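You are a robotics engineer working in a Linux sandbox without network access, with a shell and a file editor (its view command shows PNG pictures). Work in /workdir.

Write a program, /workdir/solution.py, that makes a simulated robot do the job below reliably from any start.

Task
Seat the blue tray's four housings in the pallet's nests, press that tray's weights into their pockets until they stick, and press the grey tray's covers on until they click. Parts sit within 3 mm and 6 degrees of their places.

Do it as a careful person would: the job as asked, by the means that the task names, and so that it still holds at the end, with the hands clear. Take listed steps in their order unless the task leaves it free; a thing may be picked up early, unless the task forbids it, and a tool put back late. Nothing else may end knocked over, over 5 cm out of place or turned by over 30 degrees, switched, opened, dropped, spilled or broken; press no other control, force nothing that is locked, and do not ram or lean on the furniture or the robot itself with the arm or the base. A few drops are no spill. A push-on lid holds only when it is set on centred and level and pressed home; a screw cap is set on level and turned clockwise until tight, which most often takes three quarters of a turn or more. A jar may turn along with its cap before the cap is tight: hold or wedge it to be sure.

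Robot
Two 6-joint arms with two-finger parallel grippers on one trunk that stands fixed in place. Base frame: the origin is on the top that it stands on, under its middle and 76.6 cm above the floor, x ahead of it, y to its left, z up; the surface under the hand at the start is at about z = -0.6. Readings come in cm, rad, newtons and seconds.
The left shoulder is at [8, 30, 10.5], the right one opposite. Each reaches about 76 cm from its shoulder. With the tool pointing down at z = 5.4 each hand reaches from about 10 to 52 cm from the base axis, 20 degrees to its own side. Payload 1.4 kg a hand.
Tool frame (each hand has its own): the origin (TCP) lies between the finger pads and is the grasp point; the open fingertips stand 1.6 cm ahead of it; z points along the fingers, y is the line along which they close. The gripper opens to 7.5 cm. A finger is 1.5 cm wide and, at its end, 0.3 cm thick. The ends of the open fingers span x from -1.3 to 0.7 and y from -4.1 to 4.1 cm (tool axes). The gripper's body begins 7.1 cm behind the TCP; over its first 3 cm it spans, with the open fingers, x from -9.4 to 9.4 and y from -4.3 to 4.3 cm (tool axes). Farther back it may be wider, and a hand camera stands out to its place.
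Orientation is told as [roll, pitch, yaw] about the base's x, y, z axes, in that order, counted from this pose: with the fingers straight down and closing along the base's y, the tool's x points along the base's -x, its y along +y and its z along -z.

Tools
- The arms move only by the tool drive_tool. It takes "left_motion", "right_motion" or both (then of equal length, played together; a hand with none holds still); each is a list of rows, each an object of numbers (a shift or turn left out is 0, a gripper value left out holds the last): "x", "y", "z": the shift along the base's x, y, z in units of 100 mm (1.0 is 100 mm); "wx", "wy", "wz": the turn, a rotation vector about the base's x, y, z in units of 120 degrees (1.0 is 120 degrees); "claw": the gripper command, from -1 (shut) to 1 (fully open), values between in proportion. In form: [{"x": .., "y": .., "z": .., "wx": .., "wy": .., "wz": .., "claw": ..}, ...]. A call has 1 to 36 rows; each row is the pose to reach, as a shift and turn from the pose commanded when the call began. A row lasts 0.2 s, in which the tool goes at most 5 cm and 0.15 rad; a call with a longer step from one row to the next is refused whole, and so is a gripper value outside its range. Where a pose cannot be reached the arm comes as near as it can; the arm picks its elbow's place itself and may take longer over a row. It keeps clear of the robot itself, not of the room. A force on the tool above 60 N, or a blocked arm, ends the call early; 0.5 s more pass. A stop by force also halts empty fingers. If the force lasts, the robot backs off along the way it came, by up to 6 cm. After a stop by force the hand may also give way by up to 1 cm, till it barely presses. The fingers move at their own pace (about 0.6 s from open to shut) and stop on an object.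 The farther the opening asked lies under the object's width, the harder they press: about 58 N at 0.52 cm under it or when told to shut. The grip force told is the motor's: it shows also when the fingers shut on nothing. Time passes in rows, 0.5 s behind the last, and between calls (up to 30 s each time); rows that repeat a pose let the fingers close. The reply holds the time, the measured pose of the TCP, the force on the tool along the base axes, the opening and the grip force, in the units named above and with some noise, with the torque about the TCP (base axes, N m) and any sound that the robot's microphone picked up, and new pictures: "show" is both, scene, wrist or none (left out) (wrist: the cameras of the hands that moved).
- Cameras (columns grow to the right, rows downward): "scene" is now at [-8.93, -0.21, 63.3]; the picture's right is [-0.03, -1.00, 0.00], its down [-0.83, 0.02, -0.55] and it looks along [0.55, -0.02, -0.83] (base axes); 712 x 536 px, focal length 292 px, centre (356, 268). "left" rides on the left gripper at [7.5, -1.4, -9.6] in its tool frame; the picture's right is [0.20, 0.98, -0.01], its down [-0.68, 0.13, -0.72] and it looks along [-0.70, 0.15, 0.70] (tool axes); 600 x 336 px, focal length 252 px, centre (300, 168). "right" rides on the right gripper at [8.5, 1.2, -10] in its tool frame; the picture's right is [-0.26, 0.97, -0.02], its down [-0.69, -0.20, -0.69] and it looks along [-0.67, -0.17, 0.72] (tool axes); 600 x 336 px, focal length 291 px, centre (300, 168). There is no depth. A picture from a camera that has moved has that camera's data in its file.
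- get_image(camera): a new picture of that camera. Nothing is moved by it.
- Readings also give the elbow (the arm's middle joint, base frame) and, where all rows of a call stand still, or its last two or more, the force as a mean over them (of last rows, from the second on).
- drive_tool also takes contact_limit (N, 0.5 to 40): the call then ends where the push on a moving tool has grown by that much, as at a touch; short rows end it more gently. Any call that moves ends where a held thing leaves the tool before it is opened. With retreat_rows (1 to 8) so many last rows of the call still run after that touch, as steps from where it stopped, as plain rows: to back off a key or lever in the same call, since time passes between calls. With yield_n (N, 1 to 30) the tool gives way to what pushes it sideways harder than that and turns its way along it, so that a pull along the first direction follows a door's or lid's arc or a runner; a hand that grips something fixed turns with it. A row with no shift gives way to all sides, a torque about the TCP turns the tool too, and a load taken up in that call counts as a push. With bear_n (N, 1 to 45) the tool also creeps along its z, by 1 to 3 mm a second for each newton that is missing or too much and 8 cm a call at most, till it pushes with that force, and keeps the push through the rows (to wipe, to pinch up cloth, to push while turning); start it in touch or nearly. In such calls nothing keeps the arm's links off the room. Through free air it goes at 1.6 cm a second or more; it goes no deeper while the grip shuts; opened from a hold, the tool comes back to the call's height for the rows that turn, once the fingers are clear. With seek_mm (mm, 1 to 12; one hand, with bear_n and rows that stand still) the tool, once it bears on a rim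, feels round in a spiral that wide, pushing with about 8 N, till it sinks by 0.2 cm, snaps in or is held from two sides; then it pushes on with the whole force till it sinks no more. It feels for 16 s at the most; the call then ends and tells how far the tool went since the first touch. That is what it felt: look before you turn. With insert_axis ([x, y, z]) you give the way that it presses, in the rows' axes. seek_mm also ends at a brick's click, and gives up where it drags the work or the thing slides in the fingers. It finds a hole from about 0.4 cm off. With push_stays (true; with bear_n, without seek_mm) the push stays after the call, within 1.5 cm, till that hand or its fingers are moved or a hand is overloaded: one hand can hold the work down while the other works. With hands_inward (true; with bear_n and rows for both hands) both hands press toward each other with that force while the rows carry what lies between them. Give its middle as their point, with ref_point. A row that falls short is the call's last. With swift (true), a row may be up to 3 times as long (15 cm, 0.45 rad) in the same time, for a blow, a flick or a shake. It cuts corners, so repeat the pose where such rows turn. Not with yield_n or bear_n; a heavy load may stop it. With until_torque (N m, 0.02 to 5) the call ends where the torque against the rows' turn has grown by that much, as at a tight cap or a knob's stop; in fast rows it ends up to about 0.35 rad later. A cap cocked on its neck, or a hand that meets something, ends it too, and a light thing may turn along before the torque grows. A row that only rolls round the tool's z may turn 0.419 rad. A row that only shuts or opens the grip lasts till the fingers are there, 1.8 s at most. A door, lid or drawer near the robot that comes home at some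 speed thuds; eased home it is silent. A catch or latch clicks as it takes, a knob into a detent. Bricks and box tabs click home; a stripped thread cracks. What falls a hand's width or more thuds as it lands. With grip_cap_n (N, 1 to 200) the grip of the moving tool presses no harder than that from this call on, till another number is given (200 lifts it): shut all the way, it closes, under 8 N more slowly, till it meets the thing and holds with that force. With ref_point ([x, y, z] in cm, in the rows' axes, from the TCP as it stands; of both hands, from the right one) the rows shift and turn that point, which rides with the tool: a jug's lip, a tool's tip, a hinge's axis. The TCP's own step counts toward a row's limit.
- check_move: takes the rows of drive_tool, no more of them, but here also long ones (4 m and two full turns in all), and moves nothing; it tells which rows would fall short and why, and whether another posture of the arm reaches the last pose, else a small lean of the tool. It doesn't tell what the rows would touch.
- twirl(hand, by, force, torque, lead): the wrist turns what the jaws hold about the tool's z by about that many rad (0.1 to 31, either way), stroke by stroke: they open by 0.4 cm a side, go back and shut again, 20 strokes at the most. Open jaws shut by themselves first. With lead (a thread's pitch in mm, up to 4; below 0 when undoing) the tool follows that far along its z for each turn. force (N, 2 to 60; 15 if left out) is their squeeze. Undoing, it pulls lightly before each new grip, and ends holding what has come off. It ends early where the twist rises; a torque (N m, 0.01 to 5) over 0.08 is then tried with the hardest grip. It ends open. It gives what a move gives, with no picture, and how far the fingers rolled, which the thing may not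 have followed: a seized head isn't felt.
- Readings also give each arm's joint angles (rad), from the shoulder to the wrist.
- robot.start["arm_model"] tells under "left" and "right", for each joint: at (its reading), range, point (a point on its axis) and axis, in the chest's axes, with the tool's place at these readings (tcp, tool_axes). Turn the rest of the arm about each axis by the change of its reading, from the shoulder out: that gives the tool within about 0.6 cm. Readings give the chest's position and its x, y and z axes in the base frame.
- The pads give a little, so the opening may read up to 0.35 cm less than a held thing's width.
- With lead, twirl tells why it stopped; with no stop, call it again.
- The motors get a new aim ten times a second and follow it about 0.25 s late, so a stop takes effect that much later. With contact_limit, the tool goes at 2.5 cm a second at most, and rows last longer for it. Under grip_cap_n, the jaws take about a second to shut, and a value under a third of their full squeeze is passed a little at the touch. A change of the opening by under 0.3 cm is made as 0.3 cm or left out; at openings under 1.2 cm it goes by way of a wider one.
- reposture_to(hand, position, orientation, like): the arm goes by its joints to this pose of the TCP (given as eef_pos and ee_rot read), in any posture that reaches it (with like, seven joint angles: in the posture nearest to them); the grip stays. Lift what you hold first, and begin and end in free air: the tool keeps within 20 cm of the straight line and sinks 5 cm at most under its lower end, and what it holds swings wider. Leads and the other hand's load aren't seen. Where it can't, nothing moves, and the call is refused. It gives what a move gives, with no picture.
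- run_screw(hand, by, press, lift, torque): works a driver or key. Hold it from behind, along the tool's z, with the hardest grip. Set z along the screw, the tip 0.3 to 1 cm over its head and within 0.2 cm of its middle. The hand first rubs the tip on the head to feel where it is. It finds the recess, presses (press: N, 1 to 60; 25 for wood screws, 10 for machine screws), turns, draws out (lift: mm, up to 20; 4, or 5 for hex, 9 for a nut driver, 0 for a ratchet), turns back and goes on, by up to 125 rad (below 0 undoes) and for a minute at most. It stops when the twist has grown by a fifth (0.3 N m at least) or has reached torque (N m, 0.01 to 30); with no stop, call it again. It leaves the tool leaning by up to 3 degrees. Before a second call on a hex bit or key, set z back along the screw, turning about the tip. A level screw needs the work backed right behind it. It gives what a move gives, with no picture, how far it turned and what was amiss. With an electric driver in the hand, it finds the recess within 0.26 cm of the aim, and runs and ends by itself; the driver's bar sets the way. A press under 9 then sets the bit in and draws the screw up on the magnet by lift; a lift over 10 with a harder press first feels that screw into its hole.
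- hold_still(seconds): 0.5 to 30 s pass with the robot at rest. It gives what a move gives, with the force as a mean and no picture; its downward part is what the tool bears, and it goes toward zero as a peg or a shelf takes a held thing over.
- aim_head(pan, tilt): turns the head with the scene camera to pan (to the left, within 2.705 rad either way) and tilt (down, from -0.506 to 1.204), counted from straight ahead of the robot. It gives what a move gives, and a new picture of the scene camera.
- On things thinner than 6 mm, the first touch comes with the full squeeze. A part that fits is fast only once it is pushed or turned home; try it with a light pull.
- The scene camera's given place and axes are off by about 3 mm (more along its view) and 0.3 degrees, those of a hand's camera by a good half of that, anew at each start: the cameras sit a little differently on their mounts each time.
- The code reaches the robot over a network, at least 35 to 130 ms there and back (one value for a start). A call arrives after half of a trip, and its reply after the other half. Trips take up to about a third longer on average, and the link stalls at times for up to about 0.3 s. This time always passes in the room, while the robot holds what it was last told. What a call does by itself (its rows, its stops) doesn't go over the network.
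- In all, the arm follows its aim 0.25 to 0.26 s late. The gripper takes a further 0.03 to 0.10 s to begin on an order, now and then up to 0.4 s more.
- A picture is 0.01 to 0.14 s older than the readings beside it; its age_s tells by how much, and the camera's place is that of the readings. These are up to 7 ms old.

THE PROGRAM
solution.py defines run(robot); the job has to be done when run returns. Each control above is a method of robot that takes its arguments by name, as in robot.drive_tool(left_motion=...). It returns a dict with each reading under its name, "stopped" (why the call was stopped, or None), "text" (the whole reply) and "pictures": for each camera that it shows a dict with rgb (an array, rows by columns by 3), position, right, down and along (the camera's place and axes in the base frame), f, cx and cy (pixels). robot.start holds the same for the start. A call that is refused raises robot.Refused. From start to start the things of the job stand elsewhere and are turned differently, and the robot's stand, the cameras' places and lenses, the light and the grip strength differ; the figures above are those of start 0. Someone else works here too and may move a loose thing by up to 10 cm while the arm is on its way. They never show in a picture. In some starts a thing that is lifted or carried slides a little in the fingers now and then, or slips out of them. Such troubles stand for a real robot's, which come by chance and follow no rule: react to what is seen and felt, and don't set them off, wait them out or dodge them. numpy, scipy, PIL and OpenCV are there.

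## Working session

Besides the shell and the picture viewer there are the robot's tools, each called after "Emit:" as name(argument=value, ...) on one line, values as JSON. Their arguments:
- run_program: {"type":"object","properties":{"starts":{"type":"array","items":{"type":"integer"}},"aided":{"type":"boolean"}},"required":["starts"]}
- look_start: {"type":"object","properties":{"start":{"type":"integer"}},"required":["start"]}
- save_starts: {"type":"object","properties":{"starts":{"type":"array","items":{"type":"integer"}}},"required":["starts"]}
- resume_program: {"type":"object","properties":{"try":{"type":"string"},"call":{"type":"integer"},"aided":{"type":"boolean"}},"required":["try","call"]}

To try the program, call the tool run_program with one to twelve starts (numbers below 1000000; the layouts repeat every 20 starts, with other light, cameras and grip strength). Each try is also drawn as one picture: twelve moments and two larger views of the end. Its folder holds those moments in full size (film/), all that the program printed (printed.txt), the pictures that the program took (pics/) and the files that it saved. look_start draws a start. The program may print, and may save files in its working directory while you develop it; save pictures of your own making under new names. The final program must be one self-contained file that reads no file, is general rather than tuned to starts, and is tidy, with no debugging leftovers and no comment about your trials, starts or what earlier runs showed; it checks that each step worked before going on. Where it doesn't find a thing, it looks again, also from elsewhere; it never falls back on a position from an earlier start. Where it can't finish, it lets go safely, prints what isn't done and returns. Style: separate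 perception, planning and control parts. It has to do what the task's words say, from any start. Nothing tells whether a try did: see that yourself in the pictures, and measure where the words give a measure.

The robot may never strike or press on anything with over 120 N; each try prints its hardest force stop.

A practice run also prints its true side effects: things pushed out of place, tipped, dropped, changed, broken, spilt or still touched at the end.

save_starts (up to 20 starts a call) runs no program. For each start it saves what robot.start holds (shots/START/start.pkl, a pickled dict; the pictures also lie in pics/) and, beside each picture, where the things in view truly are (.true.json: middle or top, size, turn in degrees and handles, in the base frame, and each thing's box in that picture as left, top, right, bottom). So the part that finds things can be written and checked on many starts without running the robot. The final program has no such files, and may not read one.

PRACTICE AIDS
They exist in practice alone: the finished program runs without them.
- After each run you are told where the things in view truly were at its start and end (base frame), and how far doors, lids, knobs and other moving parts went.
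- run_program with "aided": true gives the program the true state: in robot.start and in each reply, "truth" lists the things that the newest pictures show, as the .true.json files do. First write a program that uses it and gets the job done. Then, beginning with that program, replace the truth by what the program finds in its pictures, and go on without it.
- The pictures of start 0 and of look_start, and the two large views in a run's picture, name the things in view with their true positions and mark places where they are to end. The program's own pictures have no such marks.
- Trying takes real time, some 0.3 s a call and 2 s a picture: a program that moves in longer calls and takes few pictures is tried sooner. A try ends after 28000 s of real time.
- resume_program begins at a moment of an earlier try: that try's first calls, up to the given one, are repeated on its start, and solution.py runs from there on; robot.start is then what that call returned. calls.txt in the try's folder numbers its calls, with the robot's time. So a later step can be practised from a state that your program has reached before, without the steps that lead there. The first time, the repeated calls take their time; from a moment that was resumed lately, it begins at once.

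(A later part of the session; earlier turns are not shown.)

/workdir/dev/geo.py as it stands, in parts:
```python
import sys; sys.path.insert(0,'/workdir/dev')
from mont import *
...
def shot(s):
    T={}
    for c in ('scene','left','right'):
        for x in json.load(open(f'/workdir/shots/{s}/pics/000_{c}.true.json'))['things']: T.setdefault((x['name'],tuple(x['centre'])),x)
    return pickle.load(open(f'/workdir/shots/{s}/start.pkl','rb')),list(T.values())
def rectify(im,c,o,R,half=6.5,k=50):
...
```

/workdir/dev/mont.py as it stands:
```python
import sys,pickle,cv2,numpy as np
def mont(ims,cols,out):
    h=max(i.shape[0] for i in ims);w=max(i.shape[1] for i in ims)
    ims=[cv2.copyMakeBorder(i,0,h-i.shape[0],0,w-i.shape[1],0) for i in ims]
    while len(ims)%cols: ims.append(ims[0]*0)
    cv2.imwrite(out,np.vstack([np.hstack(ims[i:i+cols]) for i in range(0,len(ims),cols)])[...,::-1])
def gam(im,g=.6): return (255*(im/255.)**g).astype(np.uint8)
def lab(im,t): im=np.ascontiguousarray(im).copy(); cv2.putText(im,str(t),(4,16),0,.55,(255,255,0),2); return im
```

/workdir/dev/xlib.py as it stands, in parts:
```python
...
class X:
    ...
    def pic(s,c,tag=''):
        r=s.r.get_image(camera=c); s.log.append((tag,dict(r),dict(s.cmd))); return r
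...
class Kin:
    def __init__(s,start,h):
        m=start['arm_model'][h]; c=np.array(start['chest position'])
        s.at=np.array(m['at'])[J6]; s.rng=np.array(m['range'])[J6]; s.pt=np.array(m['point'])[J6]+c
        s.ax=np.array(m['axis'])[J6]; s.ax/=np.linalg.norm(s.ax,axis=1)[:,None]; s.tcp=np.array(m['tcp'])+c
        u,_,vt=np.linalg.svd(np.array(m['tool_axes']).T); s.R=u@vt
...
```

View /workdir/v/a.png

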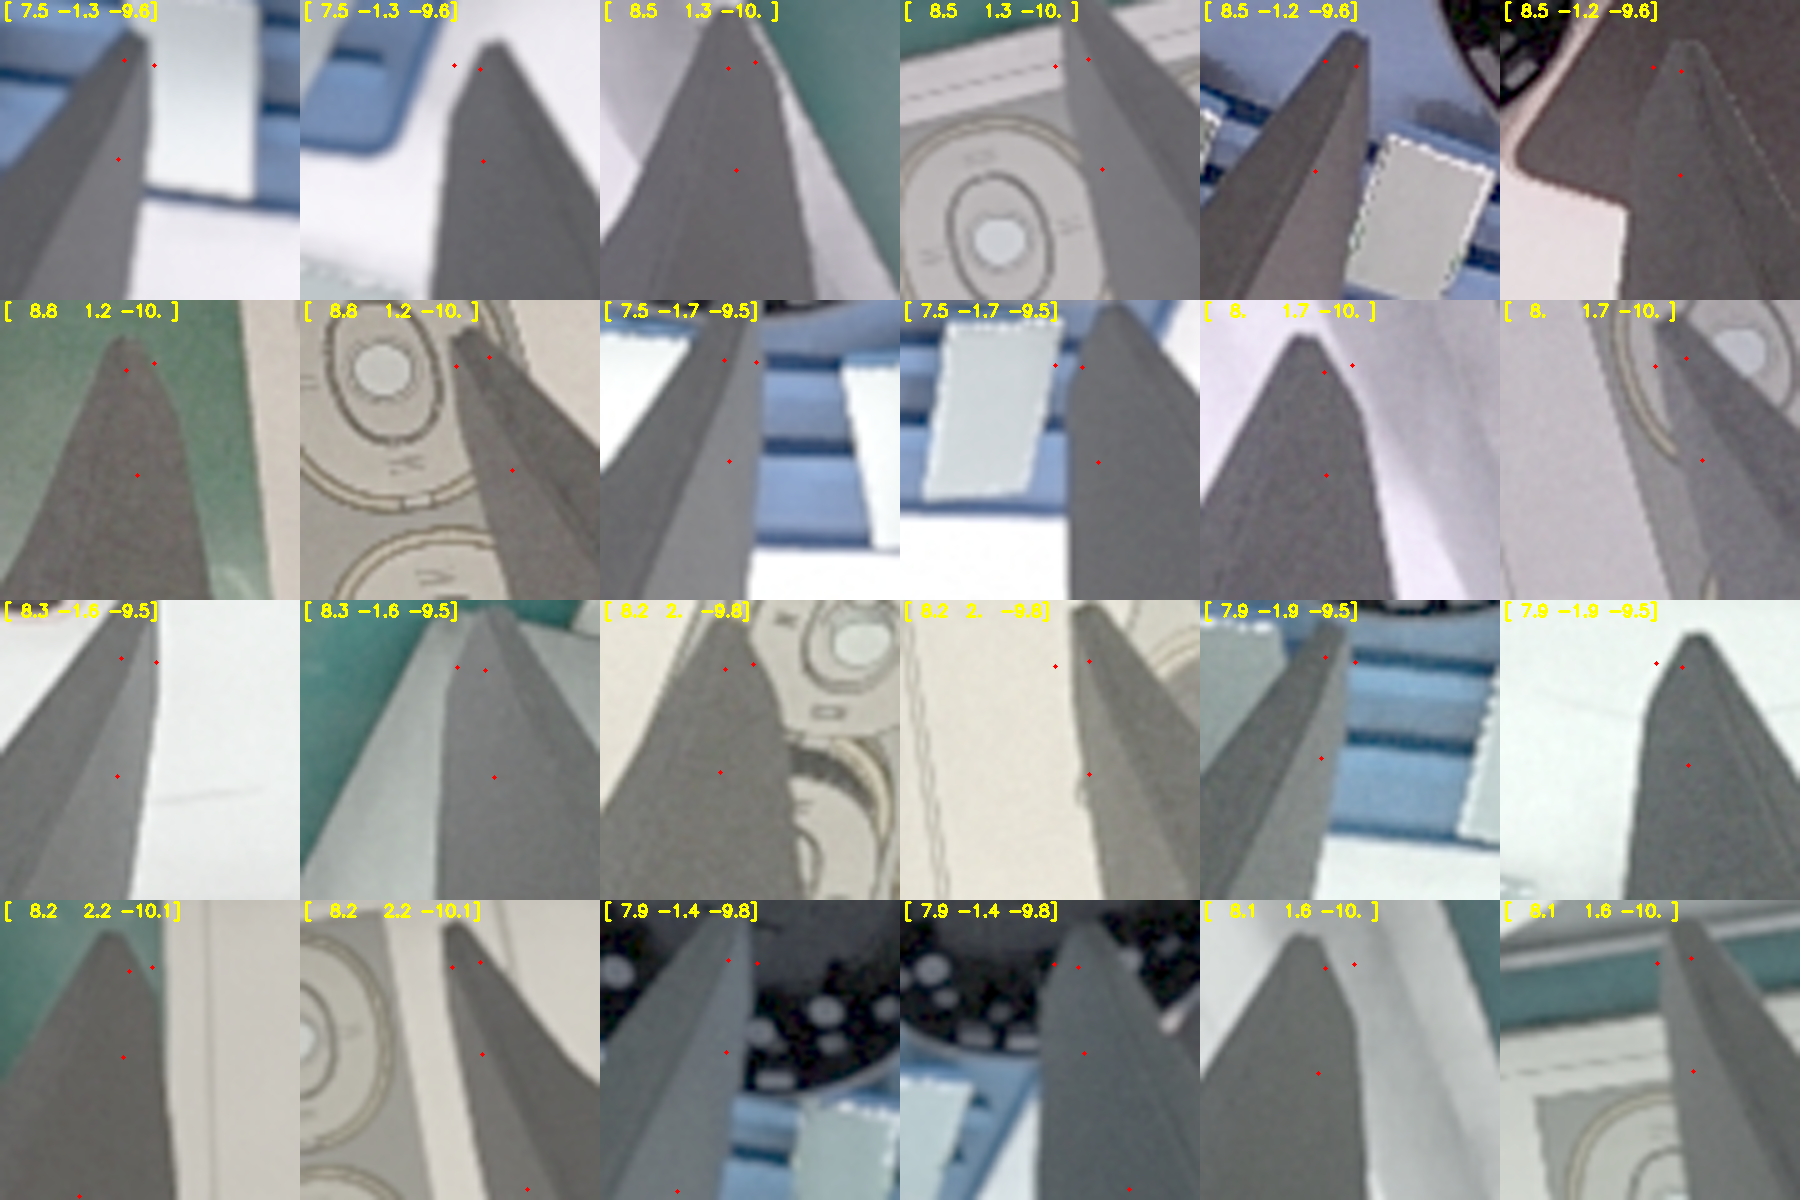

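```bash
mkdir -p /workdir/src; cd /workdir; cat > src/a_geometry.py <<'E'
"""Seats four speaker housings in a pallet and fits their weights and covers.

Lengths are in cm, angles in rad, poses are 4 x 4 matrices.
"""
import itertools

import cv2
import numpy as np
from scipy import ndimage
from scipy.spatial.transform import Rotation

# ============================================================================
# Geometry
# ============================================================================

DEG = np.pi / 180
UP = np.array([0.0, 0.0, 1.0])
FINGERS_DOWN = np.diag([-1.0, 1.0, -1.0])
HANDS = ("left", "right")


def rot(vector):
    return cv2.Rodrigues(np.array(vector, float))[0]


def rotvec(matrix):
    return Rotation.from_matrix(matrix[:3, :3]).as_rotvec()


def frame(place=(0, 0, 0), axes=np.eye(3)):
    pose = np.eye(4)
    pose[:3, :3], pose[:3, 3] = axes, place
    return pose


def level(place, yaw=0.0):
    return frame(place, rot(UP * yaw))


def inv(pose):
    return frame(-pose[:3, 3] @ pose[:3, :3], pose[:3, :3].T)


def apply(pose, points):
    return np.asarray(points) @ pose[:3, :3].T + pose[:3, 3]


def shifted(pose, shift):
    return frame(pose[:3, 3] + shift, pose[:3, :3])


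def twist(six):
    """The pose given by a shift and a rotation vector."""
    return frame(six[:3], rot(six[3:]))


def untwist(pose):
    return np.r_[pose[:3, 3], rotvec(pose)]


def yaw_of(pose):
    return np.arctan2(pose[1, 0], pose[0, 0])


def tilt_of(pose):
    return np.arccos(np.clip(pose[2, 2], -1, 1))


def norm(vectors):
    return np.linalg.norm(vectors, axis=-1)


def unit(vectors):
    return vectors / np.maximum(norm(vectors), 1e-9)[..., None]


def orthonormal(matrix):
    u, _, vt = np.linalg.svd(np.array(matrix, float))
    return u @ vt


def apart(a, b):
    """Distance of two poses as seen from above."""
    return norm(a[:2, 3] - b[:2, 3])
E
cat > dev/cal.py <<'E'
import sys; sys.path.insert(0,'/workdir/dev')
exec(open('/workdir/src/a_geometry.py').read())
from mont import *
import xlib, json, time
np.set_printoptions(precision=3,suppress=True,linewidth=200)
DARK,LIGHT,COOL,WARM,RIDGE=np.eye(5)
def oval(a,b,z,n=2.3,k=64):
    t=(np.arange(k)+.5)*2*np.pi/k; c,s=np.cos(t),np.sin(t); r=(abs(c)**n+abs(s)**n)**(-1/n)
    P=np.c_[a*r*c,b*r*s,np.full(k,z)]
    return P,unit(np.roll(P,-1,0)-np.roll(P,1,0))
def lines(V,step=.4,margin=.1):
    P=[];T=[]
    for a,b in zip(V,np.roll(V,-1,0)):
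        L=norm(b-a); n=max(1,int(round(L/step))) if step<5 else int(step)
        u=margin/L+(np.arange(n)+.5)/n*(1-2*margin/L); P.append(a+u[:,None]*(b-a)); T.append(np.tile((b-a)/L,(n,1)))
    return np.vstack(P),np.vstack(T)
def oblong(a,b,z,step=10,margin=.1): return lines(np.array([[a,b,z],[-a,b,z],[-a,-b,z],[a,-b,z]],float),step,margin)
class Picture:
    def __init__(s,d):
        s.raw=d['rgb']; s.rgb=cv2.GaussianBlur(np.asarray(d['rgb'],np.float32),(0,0),.6); s.f=d['f']; s.c=np.array([d['cx'],d['cy']])-.5
        s.told=frame(d['position'],orthonormal([d['right'],d['down'],d['along']]).T); s.size=np.array(s.rgb.shape[1::-1]); s._dt=None
    def px(s,q): return q[...,:2]/np.maximum(q[...,2:],.5)*s.f+s.c
    def inside(s,u,m=3): return ((u>m)&(u<s.size-1-m)).all(-1)
    def jac(s,T,P):
        q=apply(T,P); R=T[:3,:3]; z=np.maximum(q[:,2],.5)
        D=np.zeros((len(P),2,3)); D[:,0,0]=D[:,1,1]=s.f/z; D[:,:,2]=-q[:,:2]*(s.f/z**2)[:,None]
        D=D@R
        return s.px(q),np.concatenate([D,np.cross(P[:,None],D)],2)
    def dts(s):
        if s._dt is None:
            im=cv2.GaussianBlur(s.rgb,(0,0),.7); lum=im.mean(2); out=[]
            for ch,thr in ((lum,.022),(im[...,0]-im[...,2],.02)):
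                gx,gy=[cv2.Sobel(ch,cv2.CV_32F,*d)/8/(lum+40) for d in((1,0),(0,1))]
                e=cv2.Canny((gx*1e4).astype(np.int16),(gy*1e4).astype(np.int16),thr*.6e4,thr*1e4,L2gradient=True)>0
                ys,xs=np.nonzero(e); ang=np.arctan2(gy[e],gx[e])
                for k in range(16):
                    m=np.cos(ang-k*np.pi/8)>.88; b=np.ones(e.shape,np.uint8); b[ys[m],xs[m]]=0
                    out.append(cv2.distanceTransform(b,cv2.DIST_L2,3))
            s._dt=np.array(out)
        return s._dt
    def respond(s,u,n,cue,reach):
        o=np.arange(-reach-3,reach+3.1,.5); t=n[:,::-1]*[1,-1]; g=u[:,None]+o[:,None]*n[:,None]
        I=sum(cv2.remap(s.rgb,(g+k*t[:,None]).astype(np.float32),None,cv2.INTER_CUBIC,borderMode=cv2.BORDER_REPLICATE) for k in(-2,-1,0,1,2))/5
        lum=I.mean(2); sc=lum[:,4:-4]+40; ch=(I[...,0]-I[...,2])/(lum+40)
        dl=(lum[:,5:-3]-lum[:,3:-5]); dc=ch[:,5:-3]-ch[:,3:-5]
        sc=ndimage.maximum_filter1d(sc,13,axis=1)*.5+ndimage.minimum_filter1d(sc,13,axis=1)*.5
        rg=(2*lum[:,4:-4]-lum[:,:-8]-lum[:,8:]-abs(lum[:,:-8]-lum[:,8:])*.5)/4/sc
        r=np.maximum(np.stack([dl/sc,-dl/sc,dc,-dc,rg],2),0)
        return o[4:-4],np.sqrt((r**2*cue[:,None]).sum(2))
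    def edges(s,u,n,cue,reach):
        o,r=s.respond(u,n,cue,reach); a,b,c=r[:,:-2],r[:,1:-1],r[:,2:]; o=o[1:-1]
        sc=np.where((b>=a)&(b>c),b/(b+.08)*np.exp(-.5*(o/reach)**2),0); k=sc.argmax(1); i=np.arange(len(u))
        a,b,c=a[i,k],b[i,k],c[i,k]
        return o[k]+.25*(c-a)/np.maximum(2*b-a-c,1e-6)*(sc[i,k]>0),b*(sc[i,k]>0)
def normals(J,Tn):
    t=unit((J[:,:,:3]@Tn[:,:,None])[...,0]); return t[:,::-1]*[-1,1]
def search(pic,T,C,P,Tn,cue,rng=np.random.default_rng(0),n0=1500):
    sel=np.unique(np.linspace(0,len(P)-1,140).astype(int)); P,Tn,cue=P[sel],Tn[sel],cue[sel]
    u,J=pic.jac(T,P); n=normals(J,Tn); L=np.linalg.cholesky(C); A=(J@L).reshape(-1,6)
    w,V=np.linalg.eigh(A.T@A/len(P)); L=L@V; A=(A@V).T.astype(np.float32); sp=np.sqrt(np.maximum(w,1e-9))
    b=np.round(np.arctan2(n[:,1],n[:,0])*8/np.pi).astype(int); pl=np.c_[b%16,(b+8)%16,16+b%16,16+(b+8)%16,b%16]
    order=np.argsort(-cue,1,kind='stable'); i=np.arange(len(P)); p1=pl[i,order[:,0]]; p2=np.where(cue[i,order[:,1]]>0,pl[i,order[:,1]],p1)
    dt=pic.dts().ravel(); W,H=pic.size; u=u.astype(np.float32)+.5
    def cost(Z,tau):
        g=(u+(Z.astype(np.float32)@A).reshape(len(Z),-1,2)).astype(np.int32); x,y=g[...,0],g[...,1]; out=(x<0)|(x>=W)|(y<0)|(y>=H); k=np.where(out,0,y*W+x)
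        d=np.minimum(np.minimum(dt[k+p1*W*H],dt[k+p2*W*H])/tau,1)
        return np.where(out,.7,d).mean(1)+.004*(Z**2).sum(1)
    Z=rng.normal(size=(n0,6))*np.where(sp>.4*sp.max(),1.3,.7); Z[0]=0; tau=max(2.,sp.max()*.5)
    while True:
        for _ in range(2):
            c=cost(Z,tau); Z=Z[np.argsort(c)[:40]]; best=Z[0]; cb=c.min()
            Z=np.r_[Z,np.repeat(Z,15,0)+rng.normal(size=(600,6))*np.minimum(.6,.25*tau/sp)]
        if tau<=2: break
        tau=max(2,tau*.7)
    return L@best,cb
def refine(pic,T0,C,d,P,Tn,cue):
    Ci=np.linalg.inv(C)
    for reach,sig in((4,2),(3,1.2),(2.5,.8),(2,.6),(2,.5)):
        u,J=pic.jac(T0@twist(d),P); n=normals(J,Tn); A=(n[:,None]@J)[:,0]; o,st=pic.edges(u,n,cue,reach)
        w0=pic.inside(u)*st**2/(st**2+.02**2); step=np.zeros(6)
        for _ in range(4):
            r=o-A@step; w=w0/(1+(r/sig)**2)**2/.5**2; H=A.T@(A*w[:,None]); step=np.linalg.solve(H+Ci,A.T@(w*o)-Ci@d)
        d=untwist(twist(d)@twist(step))
    r=o-A@step; good=(abs(r)<1)&(w0>.4)
    return d,H,good,u+o[:,None]*n,n,r,w0
def tool_of(r,h): p,R=xlib.pose(r,h); return frame(p,R)
def finger_mask(pic,mount,op,grow=9):
    m=np.zeros(pic.size[::-1],np.uint8); Ti=inv(mount)
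    for sg in(-1,1):
        S=[(1.6,-.6,.6,.25),(-1.5,-1.5,1,1.25),(-5.5,-3,1.9,3.2),(-8,-3,2,3.2)]
        for a,b in zip(S,S[1:]):
            V=[[x,sg*(op/2+y),z] for z,x0,x1,t in(a,b) for x in(x0,x1) for y in(0,t)]
            cv2.fillConvexPoly(m,cv2.convexHull(np.round(pic.px(apply(Ti,V))).astype(np.int32)),1)
    V=[[x,y,z] for x in(-3,2.5) for y in(-4.6,4.6) for z in(-6.6,-9)]
    cv2.fillConvexPoly(m,cv2.convexHull(np.round(pic.px(apply(Ti,V))).astype(np.int32)),1)
    return cv2.dilate(m,np.ones((grow,grow),np.uint8))
E
cat > /tmp/a.py <<'E'
exec(open('/workdir/dev/cal.py').read())
L=pickle.load(open('runs/011_start7/log.pkl','rb'));ims=[]
for i in (4,15,23,36,49,57):
    r=L[i][1]; h,d=list(r['pictures'].items())[0]; pic=Picture(d); m=finger_mask(pic,inv(tool_of(r,h))@pic.told,r[h+'_opening'],1)
    im=gam(pic.raw); cv2.drawContours(im,cv2.findContours(m,0,1)[0],-1,(255,0,0),1)
    t=time.time(); dt=pic.dts(); print(time.time()-t); im[dt[:16].min(0)==0]=(0,255,0); im[dt[16:].min(0)==0]=(0,0,255)
    ims.append(im)
mont(ims,3,'v/a.png')
E
python3 /tmp/a.py
```

```text
0.06256484985351562
0.061369895935058594
0.05155658721923828
0.04437732696533203
0.061489105224609375
0.045153141021728516
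```

View /workdir/v/a.png

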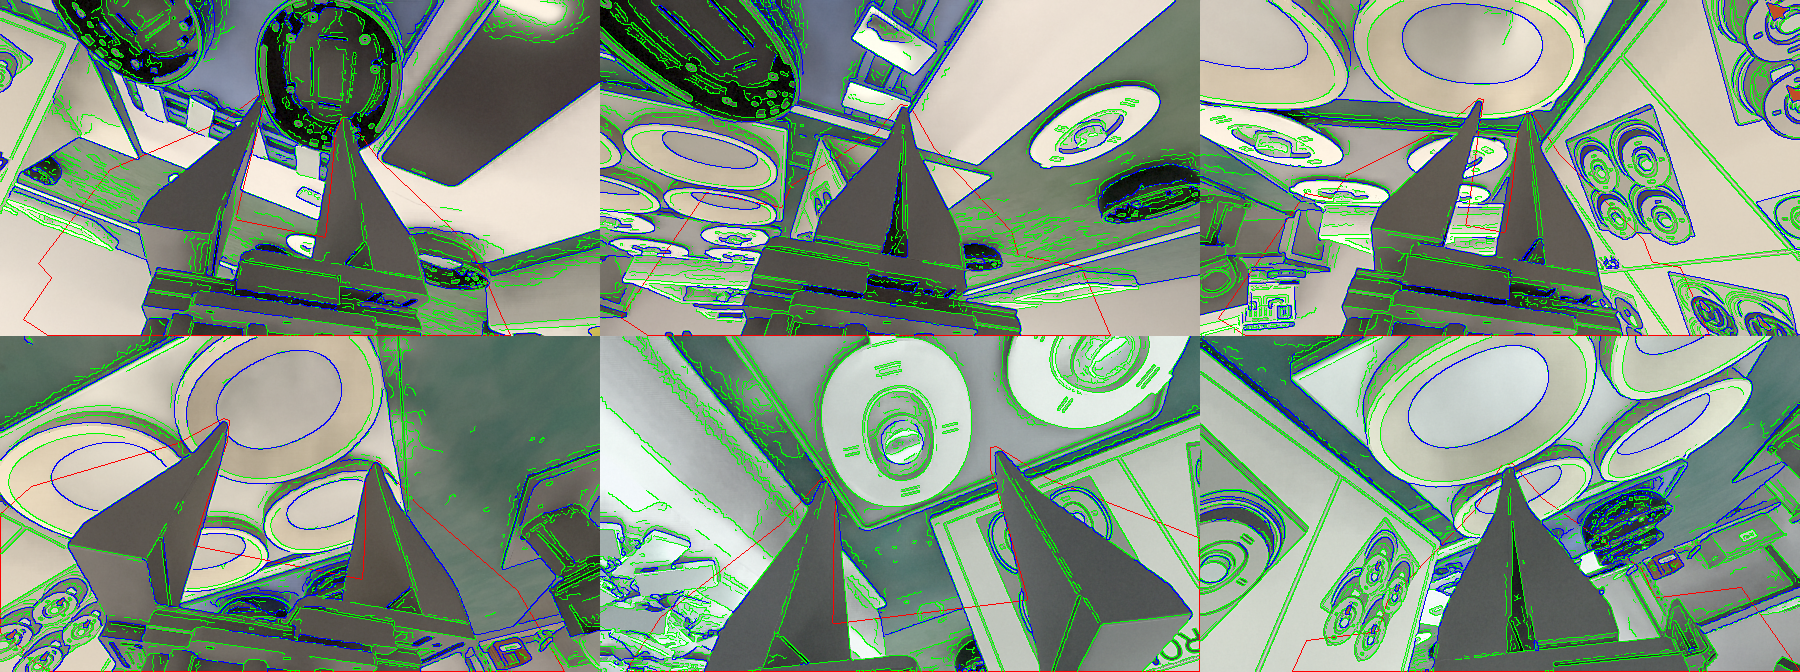

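```bash
cd /workdir; cat > /tmp/a.py <<'E'
exec(open('/workdir/dev/cal.py').read())
from scipy.optimize import least_squares
L=pickle.load(open('runs/011_start7/log.pkl','rb'));ims=[]
def view(i):
    r=L[i][1]; h,d=list(r['pictures'].items())[0]; pic=Picture(d); return pic,inv(pic.told)@tool_of(r,h),r[h+'_opening']
for name,obs in dict(tip=[(36,-1,224,86),(15,-1,302,108),(49,1,400,115)],A=[(36,-1,84,184),(15,-1,224,213),(49,1,585,255)],B=[(36,-1,68,208),(15,-1,217,237),(49,1,591,279)],C=[(36,-1,160,202),(15,-1,298,224),(49,1,502,287)]).items():
    V=[(view(i),sg,np.array([x,y])) for i,sg,x,y in obs]
    s=least_squares(lambda p:np.concatenate([v[0].px(apply(v[1],[p[0],sg*(p[1]+v[2]/2),p[2]]))-u for v,sg,u in V]),[0,0,0]); print(name,s.x,s.fun)
ims=[cv2.resize(gam(view(i)[0].raw,.5)[60:,x:x+400],None,fx=2.4,fy=2.4,interpolation=cv2.INTER_CUBIC) for i,x in((36,50),(49,200),(42,100),(23,100))]
mont(ims,2,'v/a.png')
E
python3 /tmp/a.py
```

```text
tip [0.829 0.172 0.923] [-2.007  0.03   0.363  0.24  -1.538 -0.328]
A [ 1.596  2.099 -6.127] [-14.681   4.079   2.821   6.646 -10.748  -9.381]
B [ 1.218  2.169 -6.562] [-8.697  3.428  1.786  4.208 -6.186 -6.614]
C [ 1.897  0.182 -6.503] [-14.045   8.54    2.4    16.848  -9.477 -21.635]
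```

View /workdir/v/a.png

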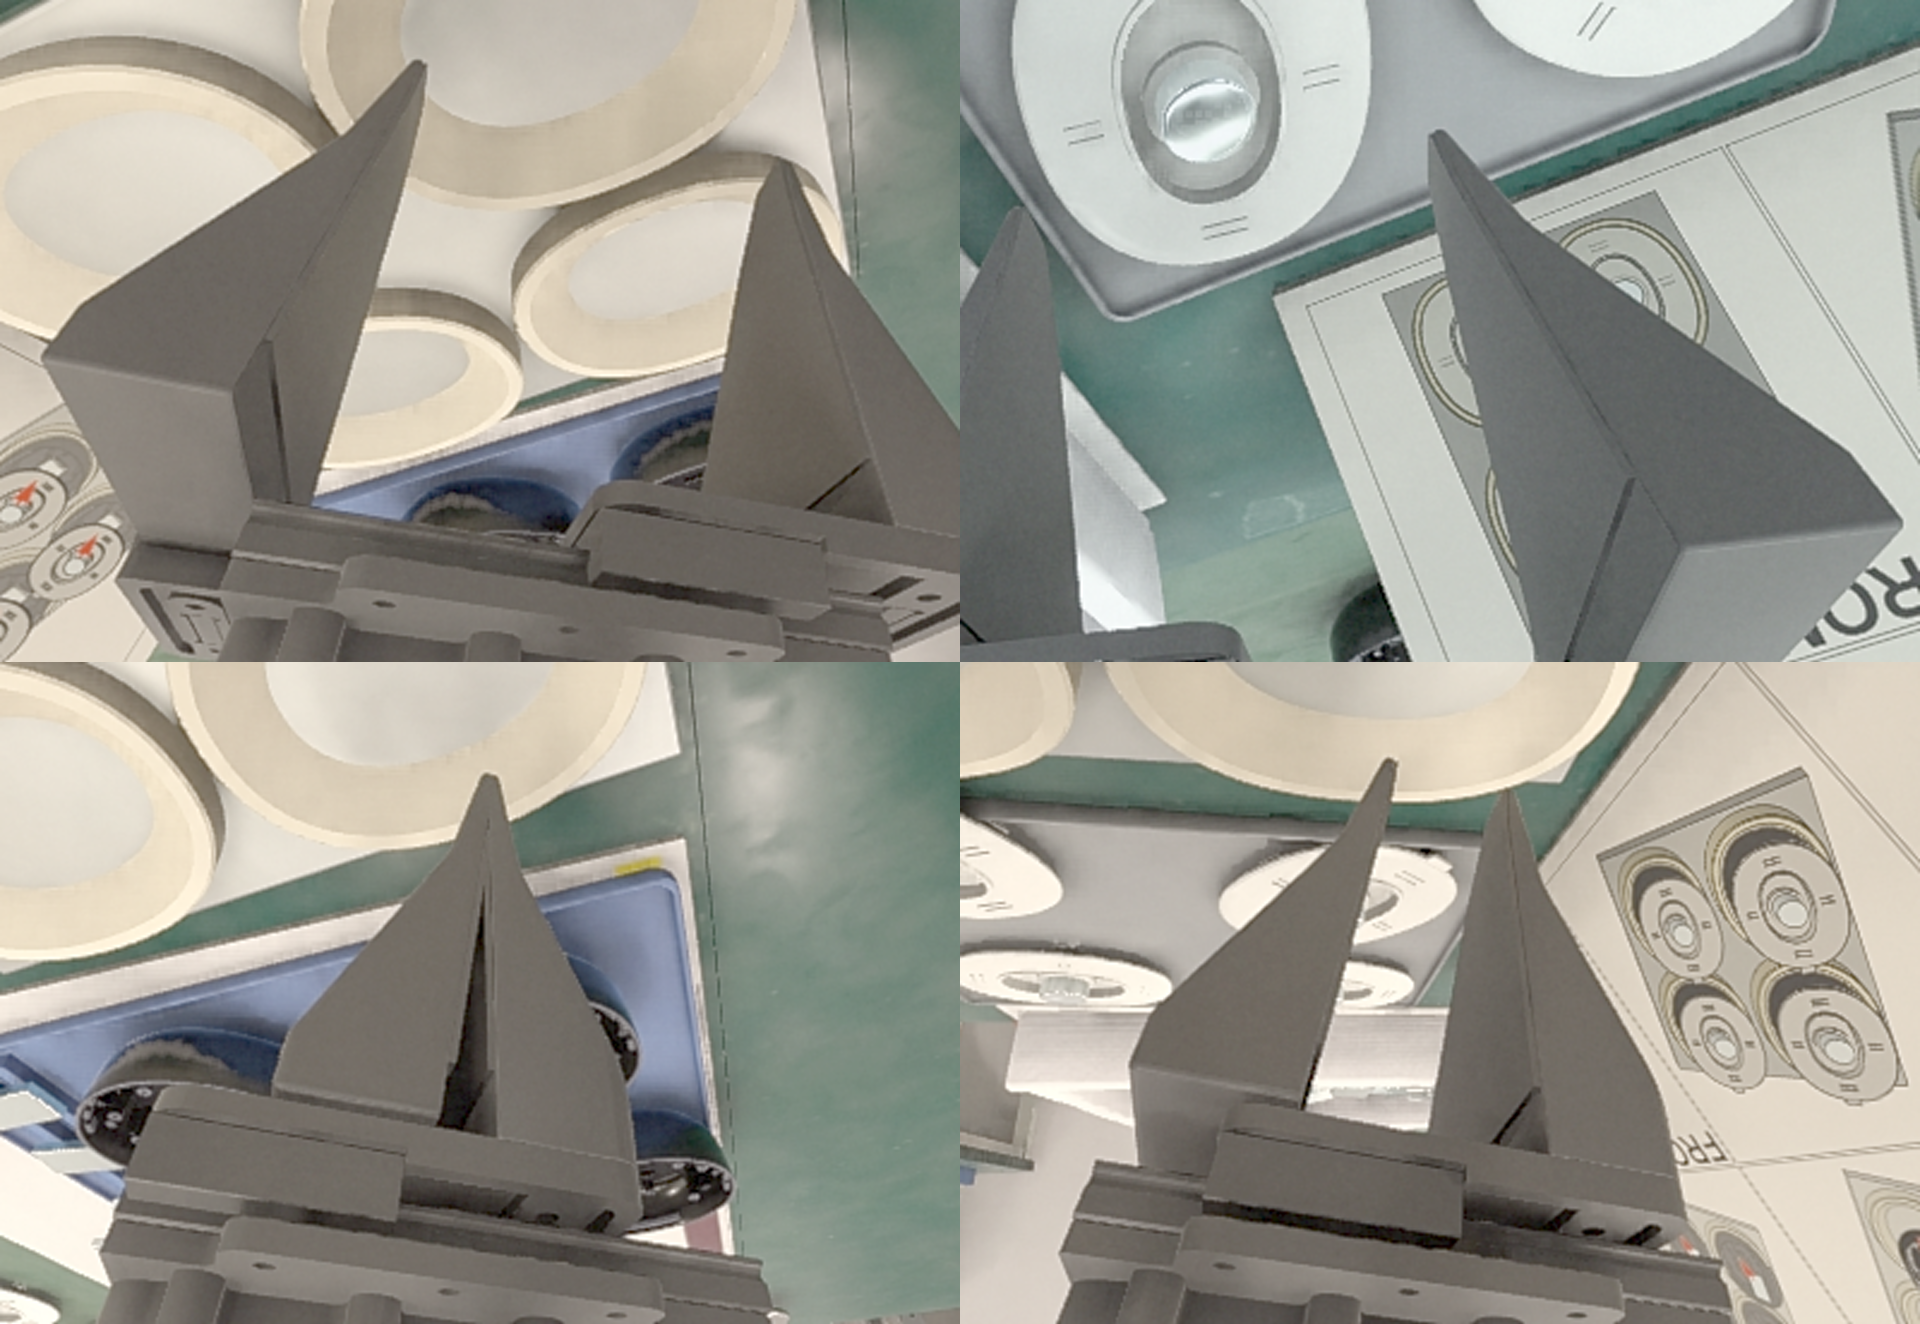

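```bash
cd /workdir; cat > dev/cal_finger.py <<'E'
exec(open('/workdir/dev/cal.py').read())
from scipy.optimize import least_squares
V=[]
for s in range(40):
    st=pickle.load(open(f'shots/{s}/start.pkl','rb'))
    for h in HANDS:
        pic=Picture(st['pictures'][h]); V.append(((s,h),pic,inv(pic.told)@tool_of(st,h),st[h+'_opening']))
for s in (1,7,10,14):
    for tag,r,_ in pickle.load(open(f'runs/011_start{s}/log.pkl','rb'))[3:]:
        for h,d in r.get('pictures',{}).items():
            if h!='scene' and r[h+'_opening']>3.5 and tag!='small':
                pic=Picture(d); V.append(((s,h),pic,inv(pic.told)@tool_of(r,h),r[h+'_opening']))
print(len(V))
th=np.array([[[-1.7,0,-3],[-.5,0,1.6],[.5,0,1.6],[.5,.15,1.6],[.8,.75,-1.6],[1.1,2.3,-5.6]]]*2,float); th0=th.copy()
def model(th,op):
    P=[];T=[]
    for k,sg in enumerate((-1,1)):
        W=th[k].copy(); W[:,1]=sg*(W[:,1]+op/2)
        for (a,b),n in zip(zip(W,W[1:]),(12,4,1,12,10)):
            u=(np.arange(n)+1)/(n+1); u=np.repeat(u,3) if n==1 else u
            P.append(a+u[:,None]*(b-a)); T.append(np.tile(unit(b-a)*-sg,(len(u),1)))
    return np.vstack(P),np.vstack(T)
sig=np.array([.15,.15,.3,.004,.004,.004]); M={k:np.zeros(6) for k,*_ in V}
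for it,(reach,sc) in enumerate([(14,6)]*3+[(8,3)]*3+[(5,1.5)]*3+[(3,.7)]*4):
    keys=list(M); N=36+6*len(keys); H=np.zeros((N,N)); g=np.zeros(N); RR=[]
    ps=np.full((2,6,3),1.); ps[:,:3,1]=.05; ps[:,1:4,2]=.2; ps[:,0,2]=ps[:,5,2]=.001
    pr=np.r_[ps.ravel(),np.tile(sig,len(keys))]; H+=np.diag(pr**-2.); g-=np.r_[(th-th0).ravel(),np.concatenate([M[k] for k in keys])]/pr**2
    for k,pic,T,op in V:
        P,Tn=model(th,op); TT=twist(M[k])@T; u,J=pic.jac(TT,P); n=normals(J,Tn); o,st=pic.edges(u,n,np.tile(DARK,(len(P),1)),reach)
        Jt=np.stack([((J[:,:,:3]@((model(th+1e-3*e.reshape(th.shape),op)[0]-P)/1e-3)[...,None])[...,0]*n).sum(1) for e in np.eye(36)],1)
        Jm=(n[:,None]@pic.jac(np.eye(4),apply(TT,P))[1])[:,0]; A=np.c_[Jt,Jm]; w=pic.inside(u)*(st>.08)/(1+(o/sc)**2)**2/sc**2/4
        ix=np.r_[:36,36+6*keys.index(k)+np.arange(6)]; H[np.ix_(ix,ix)]+=A.T@(A*w[:,None]); g[ix]+=A.T@(w*o); RR+=list(o[st>.08])
    d=np.linalg.solve(H,g); th+=d[:36].reshape(th.shape)
    for i,k in enumerate(keys): M[k]+=d[36+6*i:42+6*i]
    print(it,np.median(np.abs(RR)))
print(th,np.sqrt(np.diag(np.linalg.inv(H)))[:42].reshape(-1,3)); A=np.array(list(M.values())); print(A.mean(0),A.std(0),abs(A).max(0))
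pickle.dump((th,M),open('dev/finger.pkl','wb'))
ims=[]
for k,pic,T,op in V[::len(V)//9][:9]:
    im=gam(pic.raw)
    for u in pic.px(apply(twist(M[k])@T,model(th,op)[0])): cv2.circle(im,tuple(np.round(u).astype(int)),1,(255,0,0),-1)
    ims.append(im)
mont(ims,3,'v/a.png')
E
time python3 dev/cal_finger.py
```

```text
163
0 3.0219744774331225
1 1.1147734783321088
2 0.6145272957486716
3 0.5205079070385659
4 0.3726673398415339
5 0.3525696875368372
6 0.3393879878997367
7 0.26489694687776466
8 0.24553307121117837
9 0.23748777779960667
10 0.20459670982965178
11 0.1968808412513579
12 0.19349277034288276
[[[-4.399  0.142 -3.   ]
  [-0.649 -0.033  1.409]
  [ 0.511  0.018  1.596]
  [ 0.645  0.247  1.568]
  [ 0.672  0.725 -1.225]
  [ 0.689  2.54  -5.6  ]]

 [[-4.296  0.154 -3.   ]
  [-0.597 -0.013  1.354]
  [ 0.564  0.026  1.504]
  [ 0.682  0.263  1.515]
  [ 0.694  0.75  -1.253]
  [ 0.723  2.54  -5.6  ]]] [[0.065 0.017 0.001]
 [0.046 0.017 0.047]
 [0.125 0.021 0.059]
 [0.033 0.033 0.143]
 [0.031 0.019 0.044]
 [0.037 0.033 0.001]
 [0.069 0.018 0.001]
 [0.046 0.017 0.049]
 [0.128 0.02  0.061]
 [0.035 0.034 0.147]
 [0.032 0.019 0.044]
 [0.039 0.035 0.001]
 [0.052 0.045 0.052]
 [0.003 0.004 0.002]]
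[ 0.003  0.005  0.017 -0.     0.    -0.   ] [0.097 0.096 0.202 0.001 0.001 0.001] [0.346 0.251 0.505 0.003 0.004 0.003]
real	0m15.492s
user	0m15.159s
sys	0m0.566s
```

View /workdir/v/a.png

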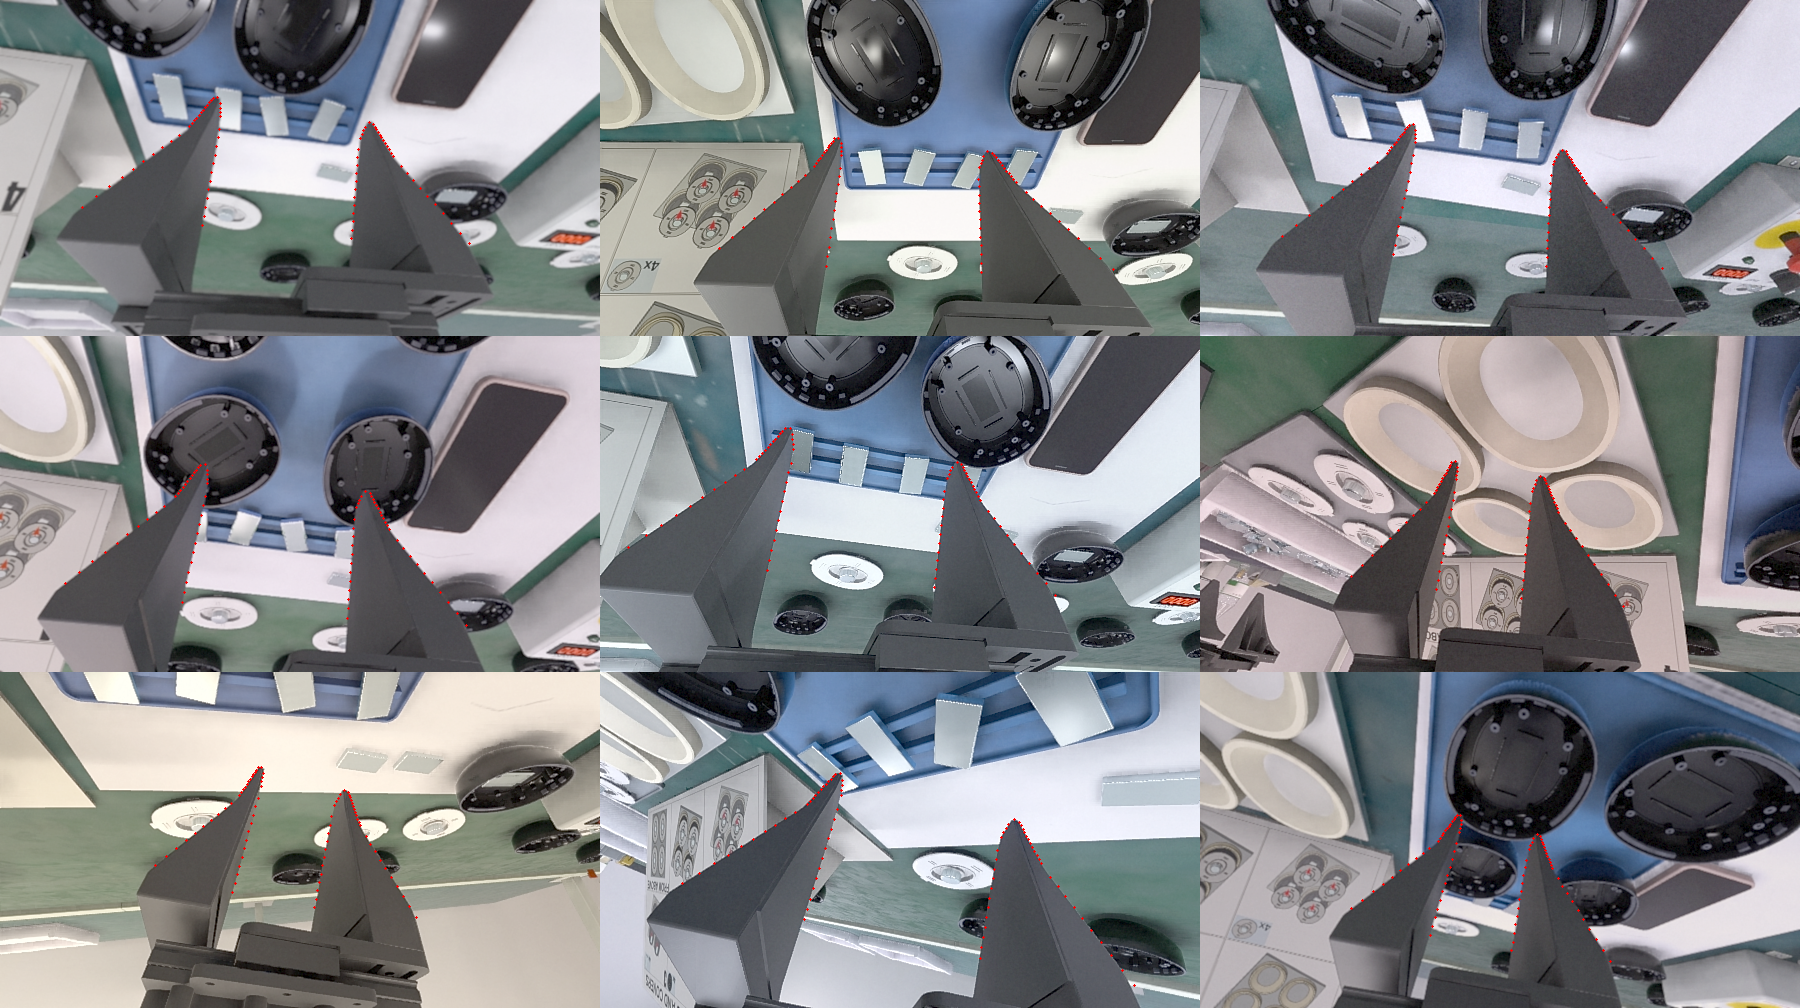

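```bash
cd /workdir; python3 - <<'E'
s=open('dev/cal_finger.py').read()
s=s.replace("th=np.array([[[-1.7,0,-3],[-.5,0,1.6],[.5,0,1.6],[.5,.15,1.6],[.8,.75,-1.6],[1.1,2.3,-5.6]]]*2,float)","th=np.array([[[-3.6,0.3,-4],[-2,0,-1.25],[-.6,0,1.55],[.6,0,1.6],[.66,.25,1.55],[.68,.74,-1.24],[.7,2.54,-5.6]]],float)")
s=s.replace("W=th[k].copy()","W=th[0].copy()").replace("(12,4,1,12,10)","(6,8,4,1,12,10)").replace("36","21").replace("42","27")
s=s.replace("ps=np.full((2,6,3),1.); ps[:,:3,1]=.05; ps[:,1:4,2]=.2; ps[:,0,2]=ps[:,5,2]=.001","ps=np.full((1,7,3),1.); ps[:,1:4,1]=.05; ps[:,2:5,2]=.05; ps[:,0,2]=ps[:,6,2]=.001")
s=s.replace("sig=np.array([.15,.15,.3,.004,.004,.004]); M={k:np.zeros(6) for k,*_ in V}","sig=np.array([.1,.1,.2,.003,.003,.003]); M=pickle.load(open('dev/finger.pkl','rb'))[1]").replace("[(14,6)]*3+","")
open('dev/cal_finger.py','w').write(s)
E
python3 dev/cal_finger.py
```

```text
163
0 0.5632945910791232
1 0.4461326976676153
2 0.3926777851262334
3 0.3781421103777008
4 0.2876816112473536
5 0.26450133243071955
6 0.2514219221049289
7 0.20365510670159945
8 0.19161960712045453
9 0.18488561490464533
[[[-5.385  0.248 -4.   ]
  [-1.697  0.004  0.096]
  [-0.446  0.007  1.51 ]
  [ 0.553  0.023  1.553]
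  [ 0.647  0.263  1.546]
  [ 0.667  0.742 -1.219]
  [ 0.686  2.557 -5.6  ]]] [[0.054 0.011 0.001]
 [0.092 0.008 0.102]
 [0.034 0.008 0.029]
 [0.048 0.01  0.033]
 [0.022 0.014 0.047]
 [0.02  0.009 0.029]
 [0.025 0.02  0.001]
 [0.038 0.037 0.044]
 [0.003 0.003 0.002]]
[ 0.017  0.006  0.005 -0.     0.    -0.   ] [0.094 0.092 0.191 0.001 0.001 0.001] [0.322 0.233 0.483 0.002 0.004 0.003]
```

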